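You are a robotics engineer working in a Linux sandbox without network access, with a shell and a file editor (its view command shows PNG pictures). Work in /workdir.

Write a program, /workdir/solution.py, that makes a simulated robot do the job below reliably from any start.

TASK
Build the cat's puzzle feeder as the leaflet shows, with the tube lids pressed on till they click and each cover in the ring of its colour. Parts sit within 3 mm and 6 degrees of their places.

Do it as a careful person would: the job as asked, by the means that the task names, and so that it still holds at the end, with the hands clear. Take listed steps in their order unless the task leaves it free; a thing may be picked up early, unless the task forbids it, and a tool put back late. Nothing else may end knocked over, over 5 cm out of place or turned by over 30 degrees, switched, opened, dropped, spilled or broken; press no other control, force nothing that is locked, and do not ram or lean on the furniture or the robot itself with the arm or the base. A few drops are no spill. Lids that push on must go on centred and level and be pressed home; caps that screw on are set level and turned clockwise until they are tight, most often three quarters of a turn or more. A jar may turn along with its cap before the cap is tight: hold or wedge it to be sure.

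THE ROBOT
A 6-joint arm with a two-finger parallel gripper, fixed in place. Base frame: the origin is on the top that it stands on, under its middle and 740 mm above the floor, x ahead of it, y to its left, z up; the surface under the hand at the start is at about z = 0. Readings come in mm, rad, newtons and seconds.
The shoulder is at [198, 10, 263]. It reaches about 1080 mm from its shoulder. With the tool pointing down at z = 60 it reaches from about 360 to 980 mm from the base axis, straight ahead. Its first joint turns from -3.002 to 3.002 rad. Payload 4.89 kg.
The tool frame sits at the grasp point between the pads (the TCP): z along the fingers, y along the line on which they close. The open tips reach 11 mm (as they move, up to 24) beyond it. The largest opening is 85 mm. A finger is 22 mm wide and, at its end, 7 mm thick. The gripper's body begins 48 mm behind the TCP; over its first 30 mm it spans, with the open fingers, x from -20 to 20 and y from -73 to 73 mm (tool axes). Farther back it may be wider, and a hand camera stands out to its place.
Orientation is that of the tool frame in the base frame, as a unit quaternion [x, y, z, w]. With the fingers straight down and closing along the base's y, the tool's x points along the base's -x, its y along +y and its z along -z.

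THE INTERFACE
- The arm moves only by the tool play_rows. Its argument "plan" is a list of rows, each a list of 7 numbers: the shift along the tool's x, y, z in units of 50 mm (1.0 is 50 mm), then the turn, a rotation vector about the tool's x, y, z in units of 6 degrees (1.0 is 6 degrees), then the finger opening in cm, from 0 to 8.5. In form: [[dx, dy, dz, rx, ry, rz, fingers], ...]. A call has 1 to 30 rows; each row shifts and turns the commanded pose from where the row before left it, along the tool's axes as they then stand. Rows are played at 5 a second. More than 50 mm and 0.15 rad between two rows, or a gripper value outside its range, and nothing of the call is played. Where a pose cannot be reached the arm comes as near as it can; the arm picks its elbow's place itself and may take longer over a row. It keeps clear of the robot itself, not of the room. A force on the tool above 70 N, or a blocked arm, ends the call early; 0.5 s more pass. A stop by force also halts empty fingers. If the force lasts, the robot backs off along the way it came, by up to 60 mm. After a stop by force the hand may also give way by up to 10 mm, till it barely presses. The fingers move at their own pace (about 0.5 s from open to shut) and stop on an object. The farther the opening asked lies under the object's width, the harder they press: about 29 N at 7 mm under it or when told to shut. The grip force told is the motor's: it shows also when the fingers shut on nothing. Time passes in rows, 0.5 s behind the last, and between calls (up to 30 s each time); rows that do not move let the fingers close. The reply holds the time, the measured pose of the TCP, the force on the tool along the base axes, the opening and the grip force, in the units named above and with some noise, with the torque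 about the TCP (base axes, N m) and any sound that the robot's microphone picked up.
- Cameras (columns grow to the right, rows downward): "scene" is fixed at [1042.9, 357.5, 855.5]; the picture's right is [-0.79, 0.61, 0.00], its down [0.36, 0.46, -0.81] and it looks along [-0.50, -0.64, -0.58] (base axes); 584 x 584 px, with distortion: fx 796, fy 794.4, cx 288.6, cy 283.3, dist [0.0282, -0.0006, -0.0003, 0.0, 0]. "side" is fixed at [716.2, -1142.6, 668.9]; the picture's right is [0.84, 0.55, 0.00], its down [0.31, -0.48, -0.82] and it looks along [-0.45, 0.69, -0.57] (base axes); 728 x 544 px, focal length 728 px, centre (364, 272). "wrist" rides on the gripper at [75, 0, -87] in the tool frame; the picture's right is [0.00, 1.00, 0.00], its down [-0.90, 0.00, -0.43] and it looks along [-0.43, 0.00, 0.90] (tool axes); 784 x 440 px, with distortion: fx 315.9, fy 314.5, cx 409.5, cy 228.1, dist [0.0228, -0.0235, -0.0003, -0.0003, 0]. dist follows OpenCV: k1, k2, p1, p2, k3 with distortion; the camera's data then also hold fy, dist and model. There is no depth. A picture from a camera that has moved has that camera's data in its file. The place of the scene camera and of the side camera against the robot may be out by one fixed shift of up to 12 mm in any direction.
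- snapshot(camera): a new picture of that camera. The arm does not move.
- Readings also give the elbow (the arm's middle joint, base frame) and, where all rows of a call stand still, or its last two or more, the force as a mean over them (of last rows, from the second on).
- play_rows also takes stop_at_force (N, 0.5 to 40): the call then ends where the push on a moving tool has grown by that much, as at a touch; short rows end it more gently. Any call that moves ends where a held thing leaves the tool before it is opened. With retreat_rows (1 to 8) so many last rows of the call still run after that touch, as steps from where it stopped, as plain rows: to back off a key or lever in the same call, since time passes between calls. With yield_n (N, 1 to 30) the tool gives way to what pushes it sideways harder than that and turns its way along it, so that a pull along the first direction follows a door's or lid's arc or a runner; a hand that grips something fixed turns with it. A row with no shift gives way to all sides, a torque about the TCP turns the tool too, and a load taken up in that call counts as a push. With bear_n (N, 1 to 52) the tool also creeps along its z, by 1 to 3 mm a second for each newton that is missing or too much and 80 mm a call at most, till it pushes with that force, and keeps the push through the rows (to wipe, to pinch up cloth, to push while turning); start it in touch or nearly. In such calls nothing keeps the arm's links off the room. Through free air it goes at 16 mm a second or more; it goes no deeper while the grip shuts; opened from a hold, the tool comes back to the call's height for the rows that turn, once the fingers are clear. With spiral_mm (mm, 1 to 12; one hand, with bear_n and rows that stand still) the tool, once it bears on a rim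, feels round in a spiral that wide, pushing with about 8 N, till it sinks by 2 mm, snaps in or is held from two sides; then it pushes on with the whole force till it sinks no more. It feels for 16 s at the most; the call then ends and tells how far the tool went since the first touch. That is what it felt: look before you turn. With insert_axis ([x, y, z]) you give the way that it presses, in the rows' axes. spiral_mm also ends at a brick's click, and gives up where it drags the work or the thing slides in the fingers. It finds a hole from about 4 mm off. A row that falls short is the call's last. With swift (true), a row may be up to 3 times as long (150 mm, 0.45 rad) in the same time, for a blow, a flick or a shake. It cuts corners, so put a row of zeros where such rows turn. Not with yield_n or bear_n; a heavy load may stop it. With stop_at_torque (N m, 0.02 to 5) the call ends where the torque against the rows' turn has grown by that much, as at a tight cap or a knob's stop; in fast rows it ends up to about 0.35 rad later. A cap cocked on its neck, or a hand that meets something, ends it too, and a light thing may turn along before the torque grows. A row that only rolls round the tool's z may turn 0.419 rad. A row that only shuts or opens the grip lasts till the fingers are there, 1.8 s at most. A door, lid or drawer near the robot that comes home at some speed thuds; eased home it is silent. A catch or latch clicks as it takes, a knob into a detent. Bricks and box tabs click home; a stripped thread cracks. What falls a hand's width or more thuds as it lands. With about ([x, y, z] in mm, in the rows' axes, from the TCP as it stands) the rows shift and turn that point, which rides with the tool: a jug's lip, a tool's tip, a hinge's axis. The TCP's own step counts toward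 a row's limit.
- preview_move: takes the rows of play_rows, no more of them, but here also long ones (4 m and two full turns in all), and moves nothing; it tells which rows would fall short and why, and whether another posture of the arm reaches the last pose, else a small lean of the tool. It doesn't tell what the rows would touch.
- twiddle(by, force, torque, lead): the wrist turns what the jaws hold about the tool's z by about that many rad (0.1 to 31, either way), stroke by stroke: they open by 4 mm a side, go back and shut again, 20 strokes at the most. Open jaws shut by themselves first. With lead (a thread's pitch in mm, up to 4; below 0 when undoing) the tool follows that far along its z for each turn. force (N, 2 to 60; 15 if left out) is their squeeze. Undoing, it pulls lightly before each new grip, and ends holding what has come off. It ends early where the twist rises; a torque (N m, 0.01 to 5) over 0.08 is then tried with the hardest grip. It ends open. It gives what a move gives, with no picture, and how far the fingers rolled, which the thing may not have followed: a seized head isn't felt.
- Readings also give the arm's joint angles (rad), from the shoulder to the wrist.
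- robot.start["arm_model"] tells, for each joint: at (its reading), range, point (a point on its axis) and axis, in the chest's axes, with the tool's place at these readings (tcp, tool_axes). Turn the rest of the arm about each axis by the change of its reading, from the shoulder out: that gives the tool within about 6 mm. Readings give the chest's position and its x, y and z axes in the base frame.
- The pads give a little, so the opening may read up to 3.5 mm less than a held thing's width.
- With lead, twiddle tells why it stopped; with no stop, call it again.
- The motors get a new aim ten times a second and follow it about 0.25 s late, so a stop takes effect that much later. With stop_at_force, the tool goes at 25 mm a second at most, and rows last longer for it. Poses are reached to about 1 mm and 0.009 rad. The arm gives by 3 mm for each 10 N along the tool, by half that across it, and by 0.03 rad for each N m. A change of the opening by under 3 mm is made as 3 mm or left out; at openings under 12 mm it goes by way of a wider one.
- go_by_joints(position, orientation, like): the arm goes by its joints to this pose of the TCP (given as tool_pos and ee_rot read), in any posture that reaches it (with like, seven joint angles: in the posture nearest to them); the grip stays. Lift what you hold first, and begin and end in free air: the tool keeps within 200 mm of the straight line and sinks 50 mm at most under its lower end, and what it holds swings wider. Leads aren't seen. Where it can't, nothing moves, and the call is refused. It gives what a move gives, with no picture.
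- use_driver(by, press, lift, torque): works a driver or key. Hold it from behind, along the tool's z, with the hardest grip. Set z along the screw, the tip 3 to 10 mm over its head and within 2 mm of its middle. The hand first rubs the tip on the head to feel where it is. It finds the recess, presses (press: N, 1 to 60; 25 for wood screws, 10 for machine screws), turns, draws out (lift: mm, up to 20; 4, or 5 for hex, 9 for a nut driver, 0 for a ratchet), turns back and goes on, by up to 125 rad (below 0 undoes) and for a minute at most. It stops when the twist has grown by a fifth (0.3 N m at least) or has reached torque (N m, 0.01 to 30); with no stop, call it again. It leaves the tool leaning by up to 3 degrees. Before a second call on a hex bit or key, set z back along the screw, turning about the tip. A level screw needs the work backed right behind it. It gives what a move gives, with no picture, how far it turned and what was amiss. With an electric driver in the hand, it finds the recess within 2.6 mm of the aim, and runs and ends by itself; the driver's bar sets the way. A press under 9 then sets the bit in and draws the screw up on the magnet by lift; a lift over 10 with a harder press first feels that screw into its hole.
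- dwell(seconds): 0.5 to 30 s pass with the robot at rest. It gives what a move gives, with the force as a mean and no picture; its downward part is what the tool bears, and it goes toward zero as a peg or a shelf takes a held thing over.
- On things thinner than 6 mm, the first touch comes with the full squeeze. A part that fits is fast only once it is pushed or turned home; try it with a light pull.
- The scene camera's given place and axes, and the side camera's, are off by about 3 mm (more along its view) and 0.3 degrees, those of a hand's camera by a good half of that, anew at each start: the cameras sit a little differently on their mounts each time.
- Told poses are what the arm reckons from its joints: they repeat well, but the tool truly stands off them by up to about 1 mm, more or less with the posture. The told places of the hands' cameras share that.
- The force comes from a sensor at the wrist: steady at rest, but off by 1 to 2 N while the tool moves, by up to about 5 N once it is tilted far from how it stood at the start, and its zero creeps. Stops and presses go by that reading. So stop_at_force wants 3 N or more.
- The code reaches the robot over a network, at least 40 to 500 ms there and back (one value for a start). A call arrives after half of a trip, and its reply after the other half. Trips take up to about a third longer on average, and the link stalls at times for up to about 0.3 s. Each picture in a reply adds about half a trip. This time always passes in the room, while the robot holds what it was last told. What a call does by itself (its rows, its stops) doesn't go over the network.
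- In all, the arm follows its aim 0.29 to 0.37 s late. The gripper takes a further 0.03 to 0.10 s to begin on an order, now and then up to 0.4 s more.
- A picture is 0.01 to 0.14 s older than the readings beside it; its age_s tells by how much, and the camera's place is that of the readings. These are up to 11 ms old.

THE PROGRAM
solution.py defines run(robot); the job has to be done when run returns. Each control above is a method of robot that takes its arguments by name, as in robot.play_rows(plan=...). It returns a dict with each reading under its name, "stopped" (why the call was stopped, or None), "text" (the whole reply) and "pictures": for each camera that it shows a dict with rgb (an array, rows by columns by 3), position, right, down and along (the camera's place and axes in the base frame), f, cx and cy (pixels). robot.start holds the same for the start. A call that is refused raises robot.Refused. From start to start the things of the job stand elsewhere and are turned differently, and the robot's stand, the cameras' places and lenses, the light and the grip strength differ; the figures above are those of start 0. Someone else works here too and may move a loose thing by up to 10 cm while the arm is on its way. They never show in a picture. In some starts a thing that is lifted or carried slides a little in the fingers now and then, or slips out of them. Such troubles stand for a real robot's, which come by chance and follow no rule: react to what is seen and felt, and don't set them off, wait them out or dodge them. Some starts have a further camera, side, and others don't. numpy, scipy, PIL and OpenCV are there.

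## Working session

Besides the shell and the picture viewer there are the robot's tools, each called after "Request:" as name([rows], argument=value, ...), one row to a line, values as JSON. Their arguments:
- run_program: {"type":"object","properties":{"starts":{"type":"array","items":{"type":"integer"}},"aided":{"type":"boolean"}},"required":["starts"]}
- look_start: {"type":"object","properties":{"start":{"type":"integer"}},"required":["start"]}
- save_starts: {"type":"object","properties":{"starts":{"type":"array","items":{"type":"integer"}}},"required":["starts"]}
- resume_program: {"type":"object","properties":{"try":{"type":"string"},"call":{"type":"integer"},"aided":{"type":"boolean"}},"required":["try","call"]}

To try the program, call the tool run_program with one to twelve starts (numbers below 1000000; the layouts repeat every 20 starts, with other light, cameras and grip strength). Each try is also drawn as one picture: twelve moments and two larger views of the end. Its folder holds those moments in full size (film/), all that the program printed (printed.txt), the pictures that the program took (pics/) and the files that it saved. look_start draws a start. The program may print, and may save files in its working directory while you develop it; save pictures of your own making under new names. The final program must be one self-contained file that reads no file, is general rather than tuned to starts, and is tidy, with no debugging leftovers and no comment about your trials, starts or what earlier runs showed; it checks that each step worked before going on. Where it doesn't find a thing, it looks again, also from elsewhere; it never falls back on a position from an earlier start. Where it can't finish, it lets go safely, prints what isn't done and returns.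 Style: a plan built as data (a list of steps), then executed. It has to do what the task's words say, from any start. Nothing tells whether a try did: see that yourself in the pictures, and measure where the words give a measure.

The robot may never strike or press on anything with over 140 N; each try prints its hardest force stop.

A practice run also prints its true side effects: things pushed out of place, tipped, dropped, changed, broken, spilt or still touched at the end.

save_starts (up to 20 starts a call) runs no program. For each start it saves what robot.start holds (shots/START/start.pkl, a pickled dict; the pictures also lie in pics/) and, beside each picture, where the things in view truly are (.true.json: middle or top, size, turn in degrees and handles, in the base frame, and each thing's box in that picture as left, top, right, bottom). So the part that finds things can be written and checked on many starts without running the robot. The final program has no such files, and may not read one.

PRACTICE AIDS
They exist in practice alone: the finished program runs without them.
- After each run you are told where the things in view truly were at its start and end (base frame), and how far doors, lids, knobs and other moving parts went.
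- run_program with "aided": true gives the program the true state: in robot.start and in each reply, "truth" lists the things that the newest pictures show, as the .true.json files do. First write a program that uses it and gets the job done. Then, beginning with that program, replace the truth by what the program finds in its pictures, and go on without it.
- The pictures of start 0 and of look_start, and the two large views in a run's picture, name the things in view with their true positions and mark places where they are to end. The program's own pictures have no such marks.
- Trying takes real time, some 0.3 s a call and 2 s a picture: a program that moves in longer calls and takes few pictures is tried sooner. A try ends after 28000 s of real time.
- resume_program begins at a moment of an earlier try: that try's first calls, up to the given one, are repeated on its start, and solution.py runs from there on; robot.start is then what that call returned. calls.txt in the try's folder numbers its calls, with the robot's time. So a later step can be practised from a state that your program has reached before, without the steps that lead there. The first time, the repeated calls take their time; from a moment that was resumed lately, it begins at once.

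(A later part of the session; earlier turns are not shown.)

```bash
cd /workdir; cat src/50_kin.py src/60_arm.py
```

```text
# ---------------------------------------------------------------- the arm as a model

class Kinematics:
    """The six joints in the posture that the arm works in: elbow up, wrist ahead."""

    def __init__(self, start):
        model = start["arm_model"]
        used = [i for i, (low, high) in enumerate(model["range"]) if high > low]
        chest = np.array(start["chest position"])
        points = np.array(model["point"])[used] + chest
        axes = np.array(model["axis"])[used]
        tcp = np.array(model["tcp"]) + chest
        side = axes[1]
        self.origin = points[0]
        self.offsets = (points[1:5] - self.origin) @ side
        self.upper = np.linalg.norm(np.cross(points[2] - points[1], side))
        self.fore = np.linalg.norm(np.cross(points[3] - points[2], side))
        self.wrist = abs((tcp - points[4]) @ axes[4])
        self.tool = abs((tcp - points[4]) @ axes[5])
        self.limits = np.array(model["range"])[used]
        self.limits[2, 0] = 0.12
        self.limits[4] = 0.3, np.pi - 0.3

    def joints(self, tools, margin=0.08):
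        """Joint angles for tool poses (n, 4, 4), with nan where there are none."""
        x, z = tools[:, :3, 0], tools[:, :3, 2]
        centre = tools[:, :3, 3] - self.tool * z - self.origin
        with np.errstate(invalid="ignore"):
            q1 = np.arctan2(centre[:, 1], centre[:, 0])
            q1 -= np.arcsin(self.offsets[3] / np.hypot(centre[:, 0], centre[:, 1]))
            ahead = np.c_[np.cos(q1), np.sin(q1), 0 * q1]
            side = np.cross(Z, ahead)
            link = unit(np.cross(z, side))
            wrist = centre - self.wrist * link
            out, up = np.sum(wrist * ahead, 1), wrist[:, 2]
            q3 = np.arccos((out ** 2 + up ** 2 - self.upper ** 2 - self.fore ** 2)
                           / (2 * self.upper * self.fore))
            q2 = np.arctan2(out, up)
            q2 -= np.arctan2(self.fore * np.sin(q3), self.upper + self.fore * np.cos(q3))
            q4 = q2 + q3 + np.arctan2(link[:, 2], np.sum(link * ahead, 1))
            q5 = np.arccos(np.sum(z * side, 1))
            q6 = np.arctan2(np.sum(x * np.cross(link, z), 1), -np.sum(x * link, 1))
            q = np.c_[q1, q2, q3, q4, q5, q6]
            q[~np.all((q >= self.limits[:, 0] + margin) & (q <= self.limits[:, 1] - margin), 1)] = np.nan
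        return q

    def chain(self, q):
        """Tool poses and the links, as (from, to, radius), for joint angles (n, 6)."""
        ahead = np.c_[np.cos(q[:, 0]), np.sin(q[:, 0]), np.zeros(len(q))]
        side = np.cross(Z, ahead)

        def toward(angle):
            return np.sin(angle)[:, None] * ahead + np.cos(angle)[:, None] * Z

        elbow = self.origin + self.upper * toward(q[:, 1])
        wrist = elbow + self.fore * toward(q[:, 1] + q[:, 2])
        link = toward(q[:, 1] + q[:, 2] - q[:, 3] + np.pi / 2)
        z = np.cos(q[:, 4:5]) * side + np.sin(q[:, 4:5]) * np.cross(side, link)
        x = -np.cos(q[:, 5:6]) * link + np.sin(q[:, 5:6]) * np.cross(link, z)
        upper, fore, _, outer = (offset * side for offset in self.offsets)
        centre = wrist + outer + self.wrist * link
        tools = np.tile(np.eye(4), (len(q), 1, 1))
        tools[:, :3] = np.stack([x, np.cross(z, x), z, centre + self.tool * z], -1)
        links = [(self.origin + 0 * side, self.origin + 1.05 * upper, 62),
                 (self.origin + upper, elbow + upper, 54),
                 (elbow + fore, wrist + fore, 42),
                 (elbow + fore, elbow + 1.05 * upper, 60),
                 (wrist - 20 * side, wrist + outer, 43),
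                 (wrist + outer - 15 * link, centre + 10 * link, 43),
                 (centre - 20 * z, centre + (self.tool - 115) * z, 43)]
        return tools, links


def finger_reach(opening):
    """How far the finger tips stand beyond the TCP; they swing forward as they shut."""
    return 11 + 0.92 * (np.sqrt(57.15 ** 2 - (opening / 2 - 4.85) ** 2) - 43)


def hand_balls(opening):
    """The gripper and its camera as balls (x, y, z, radius) in the tool frame."""
    tip, gap, outer = finger_reach(opening), opening / 2, 50 + 0.12 * opening
    balls = [(x, gap + 3.6, tip - z, 3.6) for x in (-7.6, 0, 7.6) for z in (3.6, 10, 17, 24, 31)]
    balls += [(x, gap + y, tip, 0) for x in (-11, 11) for y in (0, 7)]
    balls += [(0, gap + 7.5, tip - z, 7.5) for z in (19, 27, 35)]
    balls += [(x, gap + y, tip - z, 11) for x in (-6, 6) for y, z in ((9, 46), (23, 52))]
    balls += [(x, y * outer, z, 15) for x in (-6, 6) for y in (0.6, 1) for z in (-60, -80)]
    balls += [(75, y, -97, 20) for y in (8, 26)] + [(48, 10, -110, 20)]
    balls += [(x, -y, z, radius) for x, y, z, radius in balls]
    return np.array(balls + [(0, 0, -70, 22), (0, 0, -100, 38)])


def segment_distance(points, start, end):
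    """From points (n, m, 3) to n segments."""
    line, offset = (end - start)[:, None], points - start[:, None]
    share = np.clip(np.sum(offset * line, -1) / np.sum(line * line, -1), 0, 1)
    return np.linalg.norm(offset - share[..., None] * line, axis=-1)


STAND = [box((-300, 150), (-212, 212), (70, 100)), cylinder(76, 100, 185).moved(shift(60))]
ARM_MARGIN = 10.0
CARRY = 150.0           # a height that clears the parts and the finished feeder


class Space:
    """Tells how much room the arm, its hand and a load have among a set of solids."""

    def __init__(self, kinematics, solids, opening, load=()):
        self.kinematics, self.solids = kinematics, list(solids) + STAND
        self.balls = np.vstack([hand_balls(opening), *load])

    def room(self, q):
        """The least clearance for each set of joint angles; a large negative where it is nan."""
        valid = ~np.isnan(q[:, 0])
        room = np.full(len(q), -1000.0)
        if not valid.any():
            return room
        tools, links = self.kinematics.chain(q[valid])
        points, radii = transform(tools, self.balls[:, :3]), self.balls[:, 3]
        gaps = [segment_distance(points, a, b) - radii - radius for a, b, radius in links[:3]]
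        for a, b, radius in links[1:]:
            count = int(np.linalg.norm(a[0] - b[0]) / 35) + 2
            points = np.concatenate([points, np.linspace(a, b, count, axis=1)], 1)
            radii = np.r_[radii, np.full(count, radius + ARM_MARGIN)]
        low, high = points.min((0, 1)) - 120, points.max((0, 1)) + 120
        for solid in self.solids:
            reach = np.abs(solid.pose[:3, :3]) @ solid.half
            if np.all((solid.pose[:3, 3] + reach > low) & (solid.pose[:3, 3] - reach < high)):
                gaps.append(solid.distance(points) - radii)
        gaps.append(points[..., 2] - radii)
        room[valid] = np.min([gap.min(1) for gap in gaps], 0)
        return room

    def room_at(self, tools):
        return self.room(self.kinematics.joints(np.asarray(tools)))

    def room_along(self, start, end):
        """The least clearance on the straight line between two tool poses."""
        count = int(distance(start, end) / 8) + 3
        return self.room_at([between(start, end, s) for s in np.linspace(0, 1, count)]).min()

    def sweep(self, a, b):
        """Joint angles from a to b, so close that no part of the arm skips an obstacle."""
        span = np.abs(b - a) @ [900, 900, 550, 350, 350, 120]
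        return np.linspace(a, b, int(span / 14) + 2)

    def way(self, start, goal):
        """Joint angles that lead from one tool pose to another with room to spare, or None."""
        ends = self.kinematics.joints(np.array([start, goal]), margin=-0.01)
        if np.isnan(ends).any():
            return None
        room = self.room(ends)

        def clear(corners, wanted):
            q = np.vstack([self.sweep(a, b) for a, b in zip(corners, corners[1:])])
            tcp = self.kinematics.chain(q)[0][:, :3, 3]
            needed = np.full(len(q), wanted)
            for end, end_room in zip((start, goal), room):
                away = np.linalg.norm(tcp - end[:3, 3], axis=1)
                needed = np.minimum(needed, end_room - 1.5 + 0.1 * away)
            return np.all(self.room(q[::6]) >= needed[::6]) and np.all(self.room(q) >= needed)

        for wanted in (25.0, 10.0):
            for stops in self.detours(start, goal):
                corners = self.kinematics.joints(np.array([start, *stops, goal]), margin=-0.01)
                if not np.isnan(corners).any() and clear(corners, wanted):
                    return corners
        return None

    def detours(self, start, goal):
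        """Lists of poses to pass through: over everything that may stand on the table first."""
        def raised(tool, height):
            lowest = np.min(transform(tool, self.balls[:, :3])[:, 2] - self.balls[:, 3])
            return shift(z=max(height - lowest, 0)) @ tool

        def backed(tool):
            return tool @ shift(z=-90)

        if distance(start, goal) < 130:
            yield []
        for height in (CARRY, 210, 300):
            yield [raised(start, height), raised(goal, height)]
            yield [raised(backed(start), height), raised(backed(goal), height)]
        yield []
        middle = (start[:3, 3] + goal[:3, 3]) / 2
        hubs = [pose((x, y, z)) @ hand(yaw) for z in (280, 380) for x in (430, 560)
                for y in (np.clip(middle[1], -650, -300), -480) for yaw in (-50, -140, 40)]
        for hub in hubs:
            for first in (raised(start, 250), backed(start), raised(start, 130), start):
                for last in (raised(goal, 250), backed(goal), raised(goal, 130), goal):
                    yield [first, hub, last]


# ---------------------------------------------------------------- moving the arm

class Trouble(Exception):
    """A step did not go as meant. near is a point round which to look, lost a thing that is gone."""

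    def __init__(self, text, near=None, lost=None):
        super().__init__(text)
        self.near, self.lost = near, lost


@dataclass
class Load:
    """A part in the fingers: its pose in the tool frame and the width at which it is held."""
    thing: Thing
    hold: np.ndarray
    width: float
    doubtful: bool = False      # it would not go in, so the hold may be other than thought

    @property
    def balls(self):
        balls = self.thing.shape.balls
        return np.c_[transform(self.hold, balls[:, :3]), balls[:, 3]]


class Arm:
    """Moves the tool to poses in the base frame."""

    def __init__(self, robot):
        self.robot, self.reading = robot, robot.start
        self.kinematics = Kinematics(robot.start)
        self.aim = self.tool
        self.opening = min(self.width, 85.0)
        self.load = None
        self.clicked = False
        self.mount = Mount(inverse(self.tool) @ camera_pose(robot.start["pictures"]["wrist"]))

    @property
    def tool(self):
        return pose(self.reading["tool_pos"], Rotation.from_quat(self.reading["ee_rot"]).as_matrix())

    @property
    def width(self):
        return self.reading["grip_width"]

    def rows(self, poses):
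        steps = [difference(a, b) for a, b in zip([self.aim, *poses], poses)]
        return [[*map(float, step[:3] / 50), *map(float, np.degrees(step[3:]) / 6), self.opening / 10]
                for step in steps]

    def play(self, poses, **options):
        """Plays one row for each pose. Returns whether a touch that was asked for ended it."""
        while poses:
            batch, poses = poses[:30], poses[30:]
            try:
                self.reading = self.robot.play_rows(plan=self.rows(batch), **options)
            except self.robot.Refused as refusal:
                raise Trouble(f"a move was refused: {refusal}") from refusal
            self.clicked |= "snap" in str(self.reading.get("heard"))
            stopped = self.reading["stopped"] or ""
            touched = "as much as was asked" in stopped
            if touched:
                way = unit(batch[-1][:3, 3] - [self.aim, *batch][-2][:3, 3])
                self.aim = shift(*way * (way @ (self.tool - batch[-1])[:3, 3])) @ batch[-1]
            else:
                self.aim = self.tool if stopped else batch[-1]
            if self.load and self.width < self.load.width - 5:
                thing, self.load = self.load.thing, None
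                raise Trouble(f"the {thing.shape.name} slipped out", self.tool[:3, 3], thing)
            if touched:
                return True
            if "left the tool" in stopped:
                poses = batch[np.argmin([distance(tool, self.aim) for tool in batch]):] + poses
            elif stopped:
                raise Trouble(stopped, self.tool[:3, 3])
        return False

    def line(self, goal, step=25.0, **options):
        change = difference(self.aim, goal)
        count = int(max(np.linalg.norm(change[:3]) / step, np.linalg.norm(change[3:]) / 0.12)) + 1
        return self.play([between(self.aim, goal, (i + 1) / count) for i in range(count)], **options)

    def rise(self, height, step=15.0):
        self.line(shift(z=height) @ self.aim, step)

    def sink(self, line, depth, **options):
        """Goes slowly down the vertical through a pose, taking up what the arm stands beside it."""
        start = shift(*(line - self.tool)[:2, 3]) @ self.aim
        depths = np.linspace(0, depth, max(int(depth / 1.5), 1) + 1)[1:]
        return self.play([shift(z=-down) @ start for down in depths], **options)

    def travel(self, goal, space):
        """Goes to a pose on a way that keeps clear of everything known."""
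        corners = space.way(self.aim, goal)
        if corners is None:
            raise Trouble("no clear way")
        poses = []
        for a, b in zip(corners, corners[1:]):
            fine = self.kinematics.chain(np.linspace(a, b, 400 if np.abs(b - a).max() > 1e-4 else 0))[0]
            for index, tool in enumerate(fine):
                last = poses[-1] if poses else self.aim
                turned = np.arccos(np.clip((np.sum(last[:3, :3] * tool[:3, :3]) - 1) / 2, -1, 1))
                if distance(last, tool) > (26 if self.load else 36) or turned > 0.125 or index == len(fine) - 1:
                    poses.append(tool)
        self.play(poses + [goal])
        if distance(self.tool, goal) > 2.5:
            self.aim = self.tool
            self.line(goal)

    def fingers(self, opening):
        opening = float(np.clip(opening, 0, 85))
        if abs(opening - self.opening) > 0.5:
            self.opening = opening
            self.play([self.aim])

    def picture(self):
        return self.robot.snapshot(camera="wrist")["pictures"]["wrist"]

    def look(self, picture=None):
        """A view in which the gripper and what it holds are masked."""
        hidden = [solid.moved(self.load.hold).hull() for solid in self.load.thing.shape.solids] if self.load else []
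        return View(picture or self.picture(), self.mount, self.width, hidden)
```

```bash
cd /workdir; cat src/70_bench.py src/75_grip.py
```

```text
# ---------------------------------------------------------------- knowing the table

STOCK = {BASE: 1, BOARD: 2, LEAFLET: 1, **dict.fromkeys(COVERS.values(), 1), LID: 3, FORK: 4, TUBE: 3}

# x, y, z, yaw and lean of the hand for views that together cover the table
SURVEY = [(450, 40, 390, -90, -15), (290, 10, 390, -90, -15), (230, -230, 390, -45, -15),
          (600, -350, 390, -180, -15), (260, -520, 390, 0, 0), (500, -600, 390, -180, 0),
          (480, -740, 310, -120, -15), (200, -750, 340, -45, -15), (200, -800, 380, 0, 0)]

# where things may reach up to, as long as the table has not been seen
UNSEEN = [box((-80, 100), (-900, -230), (0, 275)), box((100, 700), (-1150, 220), (0, 150))]


class Bench:
    """What stands on the table, kept up to date from the camera."""

    def __init__(self, arm):
        self.arm, self.things, self.mistakes = arm, [], []
        self.random = np.random.default_rng(0)
        self.surveys = 0

    def all(self, shape):
        return [thing for thing in self.things if thing.shape is shape]

    @property
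    def base(self):
        if not self.all(BASE):
            raise Trouble("the base is not in sight")
        return self.all(BASE)[0]

    def solids(self, *without):
        """The solids of all things but these and the one in the hand."""
        held = [self.arm.load.thing] if self.arm.load else []
        return solids_of(self.things, *without, *held)

    def space(self, opening=None, without=(), load=None):
        """The room for the hand as it is now, or with another opening or load."""
        if opening is None:
            opening, load = self.arm.width, self.arm.load
        unseen = [] if self.all(LEAFLET) else UNSEEN[:1] if self.things else UNSEEN
        return Space(self.arm.kinematics, self.solids(*without) + unseen, opening, [load.balls] if load else [])

    def go(self, goal):
        self.arm.travel(goal, self.space())

    def tour(self, choices):
        """A view from the first pose that can be reached out of each list of poses."""
        views = []
        for poses in choices:
            space = self.space()
            for tool in np.array(poses)[space.room_at(poses) > 12][:3]:
                if space.way(self.arm.aim, tool) is not None:
                    self.arm.travel(tool, space)
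                    views.append(self.arm.look())
                    break
        return views

    def around(self, point, ranges):
        """Views of a point from all round, one from each of the ranges."""
        choices, first = [], heading(self.arm.aim) + 180
        yaws = sorted((first + np.arange(len(ranges)) * 360 / len(ranges) + 190) % 360 - 190)
        for yaw, far in zip(yaws, ranges):
            tools = [hand(yaw + swing, lean) for lean in (0, -15, 15, -30, 30, -45, -60) for swing in (0, 25, -25)]
            cameras = [tool @ self.arm.mount.told for tool in tools]
            choices.append([shift(*(point - camera[:3, 3] - far * camera[:3, 2])) @ tool
                            for tool, camera in zip(tools, cameras)])
        return self.tour(choices)

    def survey(self):
        """Looks over the whole table, each time from other places, and finds what is not known."""
        spread = np.array([35, 35, 15, 20, 5]) * min(self.surveys, 1)
        places = [[np.array(place) + self.random.uniform(-1, 1, 5) * spread for _ in range(4)] + [place]
                  for place in SURVEY]
        views = self.tour([[pose(place[:3]) @ hand(*place[3:]) for place in near] for near in places])
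        self.surveys += 1
        if len(views) < 2:
            raise Trouble("the table cannot be overlooked")
        if not self.things:
            self.arm.mount.balance = balance(views)
            self.things = find_cloth(views)
            for base in find(BASE, 1, views, self.things):
                self.calibrate(base, views)
        self.review(views, TABLE)

    def calibrate(self, base, views):
        """Fits the camera's seat on the hand to views of the base, which lies flat on the table."""
        flat = shift(*base.pose[:2, 3]) @ turn(Z, heading(base.pose))
        base.pose = fit(BASE, flat, views, (8, 8, 0.2, 0.1, 0.1, 4), self.solids(base),
                        (6, 5, 4, 3, 3, 2, 2, 1.5, 1.5, 1.5), mount=self.arm.mount)

    def move(self, thing, place):
        """Notes a thing's new pose; what is built on the base goes with it."""
        if thing.shape is BASE:
            for part in self.things:
                if part.placed:
                    part.pose = place @ inverse(thing.pose) @ part.pose
        thing.pose = place

    def shown(self, thing, views):
        """The views that would show most of a thing from near enough."""
        others = self.solids(thing) + STAND
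        return [view for view in nearest_views(views, thing.middle, 6)
                if support(thing.shape, thing.pose, view, others)[1] > (0.5 if thing.shape.pinches else 0.25)]

    def measure(self, thing, views, flat=False):
        """Refines a thing's pose from views. Returns whether it is where it was thought to be.

        With flat, its height and tilt are taken as known.
        """
        others = self.solids(thing) + STAND
        if thing.shape.pinches and len(views) > 1 and not flat:
            found = locate_resting(thing.shape, thing.pose, views, others)
        else:
            found = locate(thing.shape, thing.pose, views, others, (4, 4, 0.02, 0.01, 0.01, 3))
        there = found.score > 0.75 * thing.shape.sure
        note("measure", thing, found, len(views))
        if there:
            self.move(thing, found.pose)
            thing.score = found.score
        return there

    def confirms(self, thing, view):
        """Whether one view alone does not speak against a thing's pose."""
        match, share = support(thing.shape, thing.pose, view, self.solids(thing) + STAND, blur=1.0)
        note("confirms", match, share)
        return share < 0.3 or match > 0.4 * thing.shape.sure

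    def check_neighbours(self, centre, views):
        """Measures the loose parts near a thing anew, and looks for any that is gone."""
        for thing in list(self.things):
            if thing.shape.pinches and not thing.placed and 0 < distance(thing.pose, centre.pose) < 150:
                shown = self.shown(thing, views)
                if len(shown) > 1 and not self.measure(thing, shown):
                    raise Trouble(f"a {thing.shape.name} nearby has moved", thing.middle, thing)

    def forget(self, thing):
        """Drops a thing; one that was never seen well will not be believed at that place again."""
        self.things.remove(thing)
        if not thing.checked and thing.score < 0.9 * thing.shape.sure:
            self.mistakes.append(thing)

    def review(self, views, region):
        """Drops the loose things that are gone from a region and finds the missing ones in it."""
        held = self.arm.load.thing if self.arm.load else None
        old_base = self.all(BASE)
        for thing in list(self.things):
            inside = all(low < at < high for at, (low, high) in zip(thing.middle, region))
            if inside and thing.shape in STOCK and thing is not held and not thing.placed:
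                shown = self.shown(thing, views)
                if len(shown) > 1 and not self.measure(thing, shown):
                    self.things.remove(thing)
        for shape, count in STOCK.items():
            missing = count - len(self.all(shape))
            if missing:
                known = [thing for thing in self.things if thing is not held and not (shape is BASE and thing.placed)]
                known += [thing for thing in self.mistakes if thing.shape is shape]
                found = find(shape, missing, views, known, region)
                found = [thing for thing in found if region is TABLE or thing.score > 0.85 * shape.sure]
                if shape is BASE and found and old_base:
                    self.move(old_base[0], found[0].pose)
                self.things += found
                note("found", shape.name, *found)

    def search(self, point):
        """Looks round a point for what has changed there. Returns the views."""
        point = np.array([*point[:2], 20.0])
        region = [(max(at - 190, low), min(at + 190, high)) for at, (low, high) in zip(point, TABLE)]
        views = self.around(point, (350, 330, 350, 330))
        if len(views) > 1:
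            self.review(views, region)
        return views

    def missing(self):
        return [shape for shape, count in STOCK.items()
                if len(self.all(shape)) < count and (shape.pinches or shape is BASE)]

    def ring_colours(self, views):
        """The colour of the ring round each well."""
        rings = np.array([transform(self.base.pose @ shift(*well), circle(31.5, BASE_TOP)[:, 0]) for well in WELLS])
        shares = {colour: tint(colour, rings, views) for colour in COVERS}
        return max(permutations(COVERS), key=lambda order: sum(shares[colour][i] for i, colour in enumerate(order)))


# ---------------------------------------------------------------- choosing grips

SPARE_OPENING = 12.0        # how much wider than a part the fingers come down
HOVER = 60.0                # how far back the hand waits before it takes a part


@cache
def holds(shape):
    """All ways to hold a shape: its poses in the tool frame, the widths, and what each costs."""
    rows = []
    for choice, (width, yaws, height, depths) in enumerate(shape.pinches):
        for lean in np.arange(-180, 180, 7.5):
            for rank, depth in enumerate(depths):
                for offset in (0, -7.5, 7.5) if lean else (0,):
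                    tool = turn(Y, 180 + lean) @ shift(offset, 0, depth - finger_reach(width))
                    cost = 2 * (lean != 0) + 3 * (abs(lean) > shape.slant) + abs(lean) / 30
                    cost += 1.2 * rank + abs(offset) / 10 + 3 * choice
                    rows += [(inverse(shift(z=height) @ turn(Z, yaw) @ tool), width, cost) for yaw in yaws]
    return [np.array(column) for column in zip(*rows)]


def turns_of(shape):
    """The turns about its own axis that leave a part as good as before."""
    return np.array([turn(Z, angle) for angle in np.arange(0, 360, shape.period or 15)])


def least_room(space, tools, moves):
    """The least clearance of each tool pose over some moves, given as functions of the poses."""
    room = np.full(len(tools), np.inf)
    for move in moves:
        open_ = room > 0
        if open_.any():
            room[open_] = np.minimum(room[open_], space.room_at(move(tools[open_])))
    return room


def upward(*heights):
    return [lambda tools, height=height: shift(z=height) @ tools for height in heights]


def backward(*lengths):
    return [lambda tools, length=length: tools @ shift(z=-length) for length in lengths]


def roll_cost(arm, tools):
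    """A small cost for turning the wrist far."""
    q = arm.kinematics.joints(np.concatenate([arm.aim[None], tools]))
    return np.nan_to_num(np.abs(q[1:, 5] - q[0, 5]) / 4, nan=1.0)


def seating(bench, load, seat, carrier=None):
    """The pose, among those as good as the seat, in which the hand sets a part in best; or None."""
    if 180 - tilt(load.hold) > load.thing.shape.slant or tilt(load.thing.pose) > 6:
        return None
    seats = seat @ turns_of(load.thing.shape)
    tools = seats @ inverse(load.hold)
    space = bench.space(load.width + SPARE_OPENING, without=[load.thing])
    room = least_room(space, tools, upward(0, 20, 50, 90))
    cost = roll_cost(bench.arm, tools) - np.minimum(room, 8) / 2
    if carrier:
        cost += 12 * np.abs(tools[:, :3, 1] @ seat[:3, 0])
    cost[room < 2] = np.inf
    return seats[np.argmin(cost)] if np.isfinite(cost).any() else None


def staging(bench, load, near):
    """A pose on the bare table in which the hand can leave a part to stand upright; or None."""
    shape = load.thing.shape
    cells = grid(((200, 581), (-860, -99)), 20)
    clearance = np.min([solid.distance(cells + z * Z) for z in (5, 80) for solid in bench.solids(load.thing) + STAND], 0)
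    radius = np.linalg.norm(cells - bench.arm.kinematics.origin * [1, 1, 0], axis=1)
    cost = np.linalg.norm(cells - near, axis=1) / 8 - np.minimum(clearance, 110)
    cost[(clearance < 55) | (radius < 400) | (radius > 850)] = np.inf
    space = bench.space(load.width + SPARE_OPENING, without=[load.thing])
    hinge = load.hold[1, :3]
    for topple in shape.topples:
        stances = np.array([turn(Z, yaw) @ turn(hinge, side * topple) for yaw in ALL_ROUND for side in (1, -1)])
        stances[:, 2, 3] = -transform(stances, shape.hull)[..., 2].min(1)
        for index in np.argsort(cost)[:120:8]:
            if np.isfinite(cost[index]):
                places = shift(*cells[index]) @ stances
                tools = places @ inverse(load.hold)
                room = least_room(space, tools, upward(0, 40) + backward(25, HOVER))
                if room.max() > 1.5:
                    return places[np.argmax(np.minimum(room, 10) - 100 * (room <= 1.5) - roll_cost(bench.arm, tools))]
    return None


def choose_grip(bench, thing, seat):
    """The best hold on a thing from which it can be seated, or else stood upright; or None."""
    poses, widths, costs = holds(thing.shape)
    tools = thing.pose @ inverse(poses)
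    lean = np.degrees(np.arccos(np.clip(-tools[:, 2, 2], -1, 1)))
    costs = costs + lean / 20 + 6 * np.abs(tools[:, 2, 1]) + roll_cost(bench.arm, tools)
    order = np.argsort(costs)
    order = order[(lean[order] < 85) & ~np.isnan(bench.arm.kinematics.joints(tools[order])[:, 0])]
    for first in range(0, len(order), 100):
        batch = order[first:first + 100]
        room, ease = np.zeros((2, len(batch)))
        for width in set(widths[batch]):
            same = widths[batch] == width
            wide, shut = bench.space(width + SPARE_OPENING), bench.space(width, without=[thing])
            room[same] = least_room(wide, tools[batch[same]], backward(0, 12, 25, 40, HOVER))
            same &= room > 1.5
            if same.any():
                room[same] = least_room(shut, tools[batch[same]], upward(0, 12, 25))
                ease[same] = bench.space(width + SPARE_OPENING, without=[thing]).room_at(shift(z=8) @ tools[batch[same]])
        ranked = np.argsort(costs[batch] - 0.4 * np.minimum(ease, 9))
        for index in batch[ranked[room[ranked] > 1.5]][:8]:
            load = Load(thing, poses[index], widths[index])
            if seating(bench, load, seat) is not None or staging(bench, load, thing.middle) is not None:
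                return load
    return None
```

```bash
cd /workdir; cat src/80_build.py dev.py devrun.py
```

```text
# ---------------------------------------------------------------- the steps

@dataclass(eq=False)
class Step:
    """One part to go into one seat."""
    name: str
    shape: Shape
    seat: np.ndarray            # in the frame of the base
    needs: tuple = ()           # the steps whose parts carry this one
    part: Thing = None          # the part that sits there, once the step is done
    tries: int = 0


def make_plan(ring_colours):
    """The steps in the leaflet's order."""
    forks = [Step(f"fork {i + 1}", FORK, shift(*slot, SLOT_FLOOR)) for i, slot in enumerate(SLOTS)]
    gaps = [np.mean(pair, 0) for pair in zip(SLOTS, SLOTS[1:])]
    tubes = [Step(f"tube {i + 1}", TUBE, shift(*gap, TUBE_FOOT), tuple(forks[i:i + 2]))
             for i, gap in enumerate(gaps)]
    lids = [Step(f"lid {i + 1}", LID, shift(*gap, LID_FOOT), (tubes[i],)) for i, gap in enumerate(gaps)]
    covers = [Step(shape.name, shape, shift(*WELLS[ring_colours.index(colour)], COVER_FOOT))
              for colour, shape in COVERS.items()]
    return forks + tubes + lids + covers


# offsets along the tool's x and y, tried in turn where a part does not go in
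NUDGES = [(0, 0), (1, 0), (-1, 0), (0, 0.9), (0, -0.9), (2, 0), (-2, 0), (0, 0)]
STEP_TRIES, TROUBLE_LIMIT = 7, 30


class Builder:
    def __init__(self, robot):
        self.arm = Arm(robot)
        self.bench = Bench(self.arm)
        self.steps = []

    # ---- getting ready

    def prepare(self):
        """Finds everything, fits the camera on the base and reads its rings."""
        arm, bench = self.arm, self.bench
        arm.rise(max(370 - arm.aim[2, 3], 0), 30)
        for _ in range(2):
            bench.survey()
            if not bench.missing():
                break
        views = bench.around(bench.base.middle, (230, 330, 230, 330, 230, 330))
        if not bench.measure(bench.base, views):
            raise Trouble("the base has moved", bench.base.middle)
        bench.calibrate(bench.base, views)
        note("mount", difference(pose(), arm.mount.error)[:3], np.degrees(difference(pose(), arm.mount.error)[3:]), len(views))
        self.steps = make_plan(bench.ring_colours(views))

    def seat_of(self, step):
        """Where a step's part belongs; a lid goes where its tube hangs."""
        if step.shape is LID:
            return step.needs[0].part.pose @ shift(z=LID_FOOT - TUBE_FOOT)
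        return self.bench.base.pose @ step.seat

    # ---- taking a part

    def choose_part(self, step):
        """The nearest loose part for a step that can be gripped."""
        for again in (False, True):
            if again:
                self.bench.survey()
            seat = self.seat_of(step)
            loose = [thing for thing in self.bench.all(step.shape) if not thing.placed]
            for thing in sorted(loose, key=lambda thing: distance(thing.pose, seat) + 100 * thing.tries):
                if choose_grip(self.bench, thing, seat):
                    return thing
        step.tries += 2
        raise Trouble(f"no {step.shape.name} within reach")

    def approach(self, load):
        """Two views of a part, the second from where the hand waits to take it."""
        arm, bench = self.arm, self.bench
        tool = load.thing.pose @ inverse(load.hold)
        arm.fingers(load.width + SPARE_OPENING)
        sides = np.array([tool @ shift(z=-back) @ turn(Z, roll)
                          for back in (140, 100, 190) for roll in (90, -90, 135, -135, 50, -50, 0)])
        sides = sides[np.argsort(np.arange(len(sides)) // 2 + roll_cost(arm, sides), kind="stable")]
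        others, middle = bench.solids(load.thing) + STAND, load.thing.middle[None]
        open_sides = [side for side in sides
                      if not any(solid.hides(middle, (side @ arm.mount.told)[:3, 3])[0] for solid in others)]
        views = bench.tour([open_sides or sides])
        bench.go(tool @ shift(z=-HOVER))
        return views + [arm.look()]

    def examine(self, thing, seat):
        """Measures a part from close by and stops before it. Returns the grip to take."""
        bench = self.bench
        load = choose_grip(bench, thing, seat)
        for _ in range(3):
            if load is None:
                break
            views = self.approach(load)
            if not (bench.measure(thing, views) and bench.confirms(thing, views[-1])):
                raise Trouble(f"the {thing.shape.name} is not where it was seen", thing.middle, thing)
            thing.checked = True
            bench.check_neighbours(thing, views)
            load = choose_grip(bench, thing, seat)
            if load and distance(thing.pose @ inverse(load.hold) @ shift(z=-HOVER), self.arm.aim) < 40:
                return load
        raise Trouble(f"no grip on the {thing.shape.name}", thing.middle)

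    def pick(self, thing, seat):
        arm = self.arm
        load = self.examine(thing, seat)
        tool = thing.pose @ inverse(load.hold)
        note("grip", thing, "lean", 180 - tilt(tool), "rel", 180 - tilt(load.hold), "hold", load.hold[:3, 3])
        arm.fingers(load.width + SPARE_OPENING)
        self.bench.go(tool @ shift(z=-HOVER))
        if arm.line(tool, 4.5, stop_at_force=5) and distance(arm.tool, tool) > 2.5:
            arm.line(tool @ shift(z=-HOVER), 10)
            raise Trouble(f"the fingers met something before the {thing.shape.name}", thing.middle)
        arm.fingers(load.width - 9)
        note("closed", arm.width, difference(tool, arm.tool)[:3])
        if not -4.5 < arm.width - load.width < 2.5:
            self.release(load)
            raise Trouble(f"the fingers did not shut on the {thing.shape.name}", thing.middle, thing)
        load.hold = inverse(arm.tool) @ thing.pose
        load.hold[1, 3] = 0
        arm.load = load
        arm.rise(25, 6)

    def release(self, load):
        """Opens the fingers and draws them back along their length."""
        arm = self.arm
        if arm.load:
            load.thing.pose, arm.load = arm.tool @ load.hold, None
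        arm.fingers(load.width + SPARE_OPENING)
        arm.line(arm.aim @ shift(z=-HOVER), 15)

    def look_in_hand(self):
        """Measures how the part lies in the fingers. Returns a view of all else.

        One view tells depth poorly, so the depth of the hold is kept unless it has plainly slid.
        """
        arm, load = self.arm, self.arm.load
        picture = arm.picture()
        view = View(picture, arm.mount, arm.width)
        held, pinch = view.tool @ load.hold, view.tool @ shift(z=finger_reach(load.width) - 8)
        steady, slid = (locate(load.thing.shape, held, [view], [], freedom, pinch)
                        for freedom in ((2, 0.7, 0.02, 0.1, 0.2, 1), (6, 0.7, 6, 1, 15, 2)))
        apart = difference(steady.pose, slid.pose)
        plain = slid.score > steady.score + 0.04 and (abs(apart[2]) > 2.5 or np.linalg.norm(apart[3:5]) > 0.05)
        found = slid if plain else steady
        note("in hand", steady.score, slid.score, "SLID" if plain else "", "change", (inverse(view.tool) @ found.pose - load.hold)[:3, 3], np.degrees(difference(held, found.pose)[3:]), "apart", apart[:3], np.degrees(apart[3:]))
        if found.score > 0.5 * load.thing.shape.sure:
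            load.hold = inverse(view.tool) @ found.pose
        return arm.look(picture)

    def set_down(self):
        """Stands the held part on a free spot of the table."""
        arm, bench, load = self.arm, self.bench, self.arm.load
        place = staging(bench, load, arm.aim[:3, 3] * [1, 1, 0])
        if place is None:
            raise Trouble(f"no place to set the {load.thing.shape.name} down")
        note("stage at", place[:3, 3], tilt(place))
        bench.go(shift(z=40) @ place @ inverse(load.hold))
        self.look_in_hand()
        tool = place @ inverse(load.hold)
        if bench.space(arm.width, [load.thing]).room_at([tool])[0] < 0:
            raise Trouble(f"the {load.thing.shape.name} has slid in the fingers")
        arm.line(shift(z=12) @ tool, 12)
        arm.sink(tool, 15, stop_at_force=3.5)
        note("set down", arm.tool[2, 3] - tool[2, 3])
        self.release(load)
        load.thing.pose = shift(*load.thing.pose[:2, 3]) @ turn(Z, heading(load.thing.pose))
        if tilt(place) > 5:
            bench.forget(load.thing)
            bench.search(load.thing.middle)

    # ---- seating a part

    def aim_at(self, step, spin, views):
        """Measures the held part and its seat. Returns the tool pose that brings them together."""
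        views.append(self.look_in_hand())
        carrier = step.needs[0].part if step.shape is LID else self.bench.base
        if not self.bench.measure(carrier, views[-2:], flat=True):
            self.arm.rise(max(CARRY - (self.arm.aim @ self.arm.load.hold)[2, 3], 0))
            raise Trouble(f"the {carrier.shape.name} has moved", carrier.middle)
        return self.seat_of(step) @ spin @ inverse(self.arm.load.hold)

    def lower(self, shape, tool):
        """Lowers the held part till it touches. Returns how far it stays above its seat."""
        arm = self.arm
        arm.line(shift(z=shape.entry + 5) @ tool)
        arm.sink(tool, shape.entry + 8, stop_at_force=4)
        short = arm.tool[2, 3] - tool[2, 3]
        note("lower", arm.tool[:3, 3] - tool[:3, 3], arm.clicked, np.array(arm.reading["ft_force"]))
        if 2 < short < shape.entry - 3:
            self.push(tool, 17 if shape is LID else 8, tool[2, 3] + 1 if shape is not LID else 0)
        return arm.tool[2, 3] - tool[2, 3]

    def insert(self, step):
        """Lowers the held part into its seat, and tries anew where it stops short."""
        arm, load, entry = self.arm, self.arm.load, step.shape.entry
        seat = seating(self.bench, load, self.seat_of(step), step.shape is LID)
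        spin, views = inverse(self.seat_of(step)) @ seat, []
        above = shift(z=max(CARRY - seat[2, 3], 50))
        self.bench.go(above @ seat @ inverse(load.hold))
        tool = self.aim_at(step, spin, views)
        arm.line(above @ tool)
        arm.clicked = False
        blocked = arm.line(shift(z=entry + 12) @ tool, 5, stop_at_force=5)
        for nudge in [] if blocked else NUDGES:
            tool = self.aim_at(step, spin, views)
            tool = shift(*(tool[:2, :2] @ nudge)) @ tool
            short = self.lower(step.shape, tool)
            if arm.clicked or short < (entry - 3 if step.shape is LID else 2.5):
                return
            if short > entry + 1:
                load.hold = load.hold @ shift(z=entry - min(short, entry + 5))
            arm.line(shift(z=entry + 12) @ tool, 6)
        arm.line(above @ tool, 12)
        load.doubtful = True
        raise Trouble(f"{step.name} does not go in", seat[:3, 3])

    def push(self, line, force, lowest=0.0):
        """Presses down with growing force till a click or a height, and eases off again."""
        arm, start = self.arm, self.arm.aim
        while (not arm.clicked and arm.reading["ft_force"][2] < force and arm.tool[2, 3] > lowest
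               and distance(start, arm.aim) < 20 + force / 4):
            arm.sink(line, 1.6)
            note("push", arm.tool[:3, 3] - line[:3, 3], np.array(arm.reading["ft_force"]), arm.clicked)
        arm.line(shift(z=arm.tool[2, 3]) @ pose((*line[:2, 3], 0), line[:3, :3]))

    def press_lid(self, lid):
        """Presses a lid that sits on its tube home with the finger tips."""
        arm = self.arm
        arm.fingers(22)
        top = pose(lid.pose[:3, 3] + (LID_HEIGHT + finger_reach(22)) * Z) @ hand(heading(arm.aim) + 180)
        arm.line(shift(z=14) @ top, 15)
        arm.sink(top, 20, stop_at_force=4)
        self.push(top, 54)
        arm.rise(HOVER)

    # ---- checking

    def in_seat(self, step, part):
        """Whether a part, as measured, is where a step wants it."""
        seat, middle = self.seat_of(step), shift(*step.shape.middle)
        turned = (heading(part.pose) - heading(seat) + 90) % 180 - 90 if step.shape.period else 0.0
        off = difference(seat @ middle, part.pose @ middle)[:3]
        note("in seat", step.name, off, tilt(part.pose), turned)
        return np.linalg.norm(off) < 2.8 and max(tilt(part.pose), abs(turned)) < 5.5

    def accept(self, step, part):
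        step.part, part.placed = part, True
        part.pose = levelled(part.pose)
        part.pose[2, 3] = self.seat_of(step)[2, 3]

    def inspect(self, step, part):
        """Whether a part that has just been let go sits in its seat; in doubt it looks all round."""
        arm, bench = self.arm, self.bench
        bench.go(shift(z=15) @ arm.aim)
        views = [arm.look()]
        views += bench.tour([[shift(z=up) @ arm.aim @ turn(Z, roll) for up in (0, 50) for roll in (70, -70)]])
        for again in (False, True):
            if again:
                views = bench.around(part.middle, (230, 230, 230))
            bench.measure(bench.base, views)
            seen = bench.measure(part, views)
            if seen and self.in_seat(step, part):
                return True
        if not seen:
            raise Trouble(f"{step.name} is not in its seat", part.middle, part)
        return False

    def audit(self, views):
        """Reopens the steps whose parts have left their seats, and notes parts in open seats."""
        bench = self.bench
        for step in self.steps:
            if step.part and not any(other.part and step in other.needs for other in self.steps):
                part, shown = step.part, bench.shown(step.part, views)
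                if len(shown) > 1:
                    seen = bench.measure(part, shown)
                    if seen and (step.shape is LID or self.in_seat(step, part)):
                        self.accept(step, part)
                    else:
                        step.part, part.placed = None, False
                        if not seen:
                            bench.forget(part)
            elif not step.part and step.shape in bench.missing() and all(need.part for need in step.needs):
                found = locate_resting(step.shape, self.seat_of(step), views, bench.solids() + STAND)
                note("audit", step.name, found)
                if found.score > 1.1 * step.shape.sure:
                    bench.things.append(found)
                    if step.shape is not LID and self.in_seat(step, found):
                        self.accept(step, found)

    # ---- the whole job

    def fetch(self, step):
        """Gets a part into a hold from which it can be seated, by way of the table if need be."""
        arm = self.arm
        for _ in range(4):
            if not arm.load:
                thing = self.choose_part(step)
                thing.tries += 1
                self.pick(thing, self.seat_of(step))
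            self.look_in_hand()
            load = arm.load
            if load.thing.shape is step.shape and not load.doubtful:
                if seating(self.bench, load, self.seat_of(step)) is not None:
                    return load
            self.set_down()
            load.thing.tries = -10
        raise Trouble(f"no hold from which {step.name} can be seated")

    def do(self, step):
        load = self.fetch(step)
        load.thing.tries = 0
        self.insert(step)
        self.release(load)
        if step.shape is LID and not self.arm.clicked:
            self.press_lid(load.thing)
        load.thing.pose = self.seat_of(step) @ turn(Z, heading(inverse(self.seat_of(step)) @ load.thing.pose))
        seated = self.inspect(step, load.thing)
        if not (self.arm.clicked if step.shape is LID else seated):
            raise Trouble(f"{step.name} does not sit right")
        self.accept(step, load.thing)

    def look_into(self, point):
        """Gets the hand clear and brings what is known about a place up to date."""
        arm, bench = self.arm, self.bench
        if not arm.load:
            arm.fingers(max(arm.opening, arm.width + 8))
        if bench.space().room_along(arm.aim, shift(z=60) @ arm.aim) > -3:
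            arm.rise(60)
        views = bench.search(point)
        if not bench.all(BASE):
            bench.survey()
        self.audit(views)
        if bench.missing():
            bench.survey()

    def next_step(self):
        for step in self.steps:
            if not step.part and step.tries < STEP_TRIES and all(need.part for need in step.needs):
                return step
        return None

    def build(self):
        """Works through the plan, taking up a step anew after trouble, and checks the result."""
        bench, doubt, troubles = self.bench, None, 0
        while troubles < TROUBLE_LIMIT:
            try:
                if doubt is not None:
                    point, doubt = doubt, None
                    self.look_into(point)
                if not self.steps:
                    self.prepare()
                while step := self.next_step():
                    step.tries += 1
                    note("STEP", step.name, step.tries)
                    self.do(step)
                if self.arm.load:
                    self.set_down()
                views = bench.around(bench.base.middle + 50 * Z, (290, 290, 290))
                if not bench.measure(bench.base, views):
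                    raise Trouble("the base has moved", bench.base.middle)
                self.audit(views)
                if not self.next_step():
                    return
            except Trouble as trouble:
                note("TROUBLE", trouble)
                print(trouble)
                doubt, troubles = trouble.near, troubles + 1
                if trouble.lost in bench.things:
                    bench.forget(trouble.lost)

    def stand_back(self):
        """Lets go of a part that is still held, just over the table, and lifts the hand clear."""
        arm = self.arm
        try:
            if arm.load:
                arm.line(shift(z=-arm.aim[2, 3]) @ arm.aim, 4, stop_at_force=4)
                self.release(arm.load)
            self.bench.go(pose((470, -480, 340)) @ hand(-90))
        except Trouble as trouble:
            print(trouble)


def run(robot):
    builder = Builder(robot)
    builder.build()
    builder.stand_back()
    if not builder.steps:
        print("not done: anything, for the base was not found")
    for step in builder.steps:
        if not step.part:
            print("not done:", step.name)


def note(*a):
    import time
    out=[]
    for x in a:
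        if isinstance(x,Thing): out.append('%s(%.1f %.1f %.1f y%.1f t%.1f s%.2f)'%(x.shape.name,*x.pose[:3,3],heading(x.pose),tilt(x.pose),x.score))
        elif isinstance(x,np.ndarray): out.append(np.array2string(x,precision=2,suppress_small=True,max_line_width=200))
        elif isinstance(x,float): out.append('%.2f'%x)
        else: out.append(str(x))
    LOG.append('%6.1f %4.0f p%03d '%(STATE.get('t',0),time.process_time(),STATE.get('pic',0))+' '.join(out))
    if STATE.get('echo'): print(LOG[-1])
LOG=[]; STATE={}
OFF={}


_run=run
MAXT=4; LIMIT=1700
_init=Builder.__init__
def _i(self,robot): _init(self,robot); STATE['b']=self
Builder.__init__=_i
class Abort(BaseException): pass
class Spy:
    def __init__(self,r): self.r=r; self.start=r.start; self.Refused=r.Refused; self.widths=[]; self.w=85; self.state=[]; self.calls=[]
    def snap(self):
        b=STATE['b']; a=b.arm; m=a.mount
        return dict(things=[(t.shape.name,t.pose.copy(),t.score,t.placed,t.shape.solids if t.shape.name=='cloth' else None) for t in b.bench.things],
                    hold=(a.load.thing.shape.name,a.load.hold.copy()) if a.load else None,mount=(m.told,m.error.copy(),m.balance),aim=a.aim.copy(),tool=a.tool)
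    def __getattr__(self,n):
        f=getattr(self.r,n)
        def g(**k):
            if sum('TROUBLE' in l for l in LOG)>=MAXT or STATE.get('t',0)>LIMIT: raise Abort()
            out=f(**k)
            if 'time_s' in out: STATE['t']=out['time_s']
            if 'grip_width' in out: self.w=out['grip_width']
            if n=='snapshot':
                STATE['pic']=STATE.get('pic',0)+1; self.widths.append(self.w); self.state.append(dict(self.snap(),truth=out.get('truth')))
            else: self.calls.append((n,k,STATE['b'].arm.aim.copy() if 'b' in STATE else None,{a:b for a,b in out.items() if a not in ('pictures','truth')}))
            if out.get('heard') and out['heard']!='snap': note('HEARD',out['heard'])
            if out.get('stopped') and 'as much as was asked' not in out['stopped']: note('STOPPED',out['stopped'],np.array(out['tool_pos']))
            return out
        return g
def run(robot):
    import traceback,pickle
    spy=Spy(robot)
    try: _run(spy)
    except Abort: note('ABORT'); print('ABORT')
    except Exception: note('CRASH',traceback.format_exc()); print('CRASH',traceback.format_exc()[-600:])
    note('END')
    st=[dict(s,things=[(*t[:4],[(x.pose,x.half,x.rounding) for x in t[4]] if t[4] else None) for t in s['things']]) for s in spy.state]
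    open('log.txt','w').write('\n'.join(LOG)+'\n'); pickle.dump(spy.widths,open('widths.pkl','wb')); pickle.dump(st,open('state.pkl','wb')); pickle.dump(spy.calls,open('calls.pkl','wb'))
```

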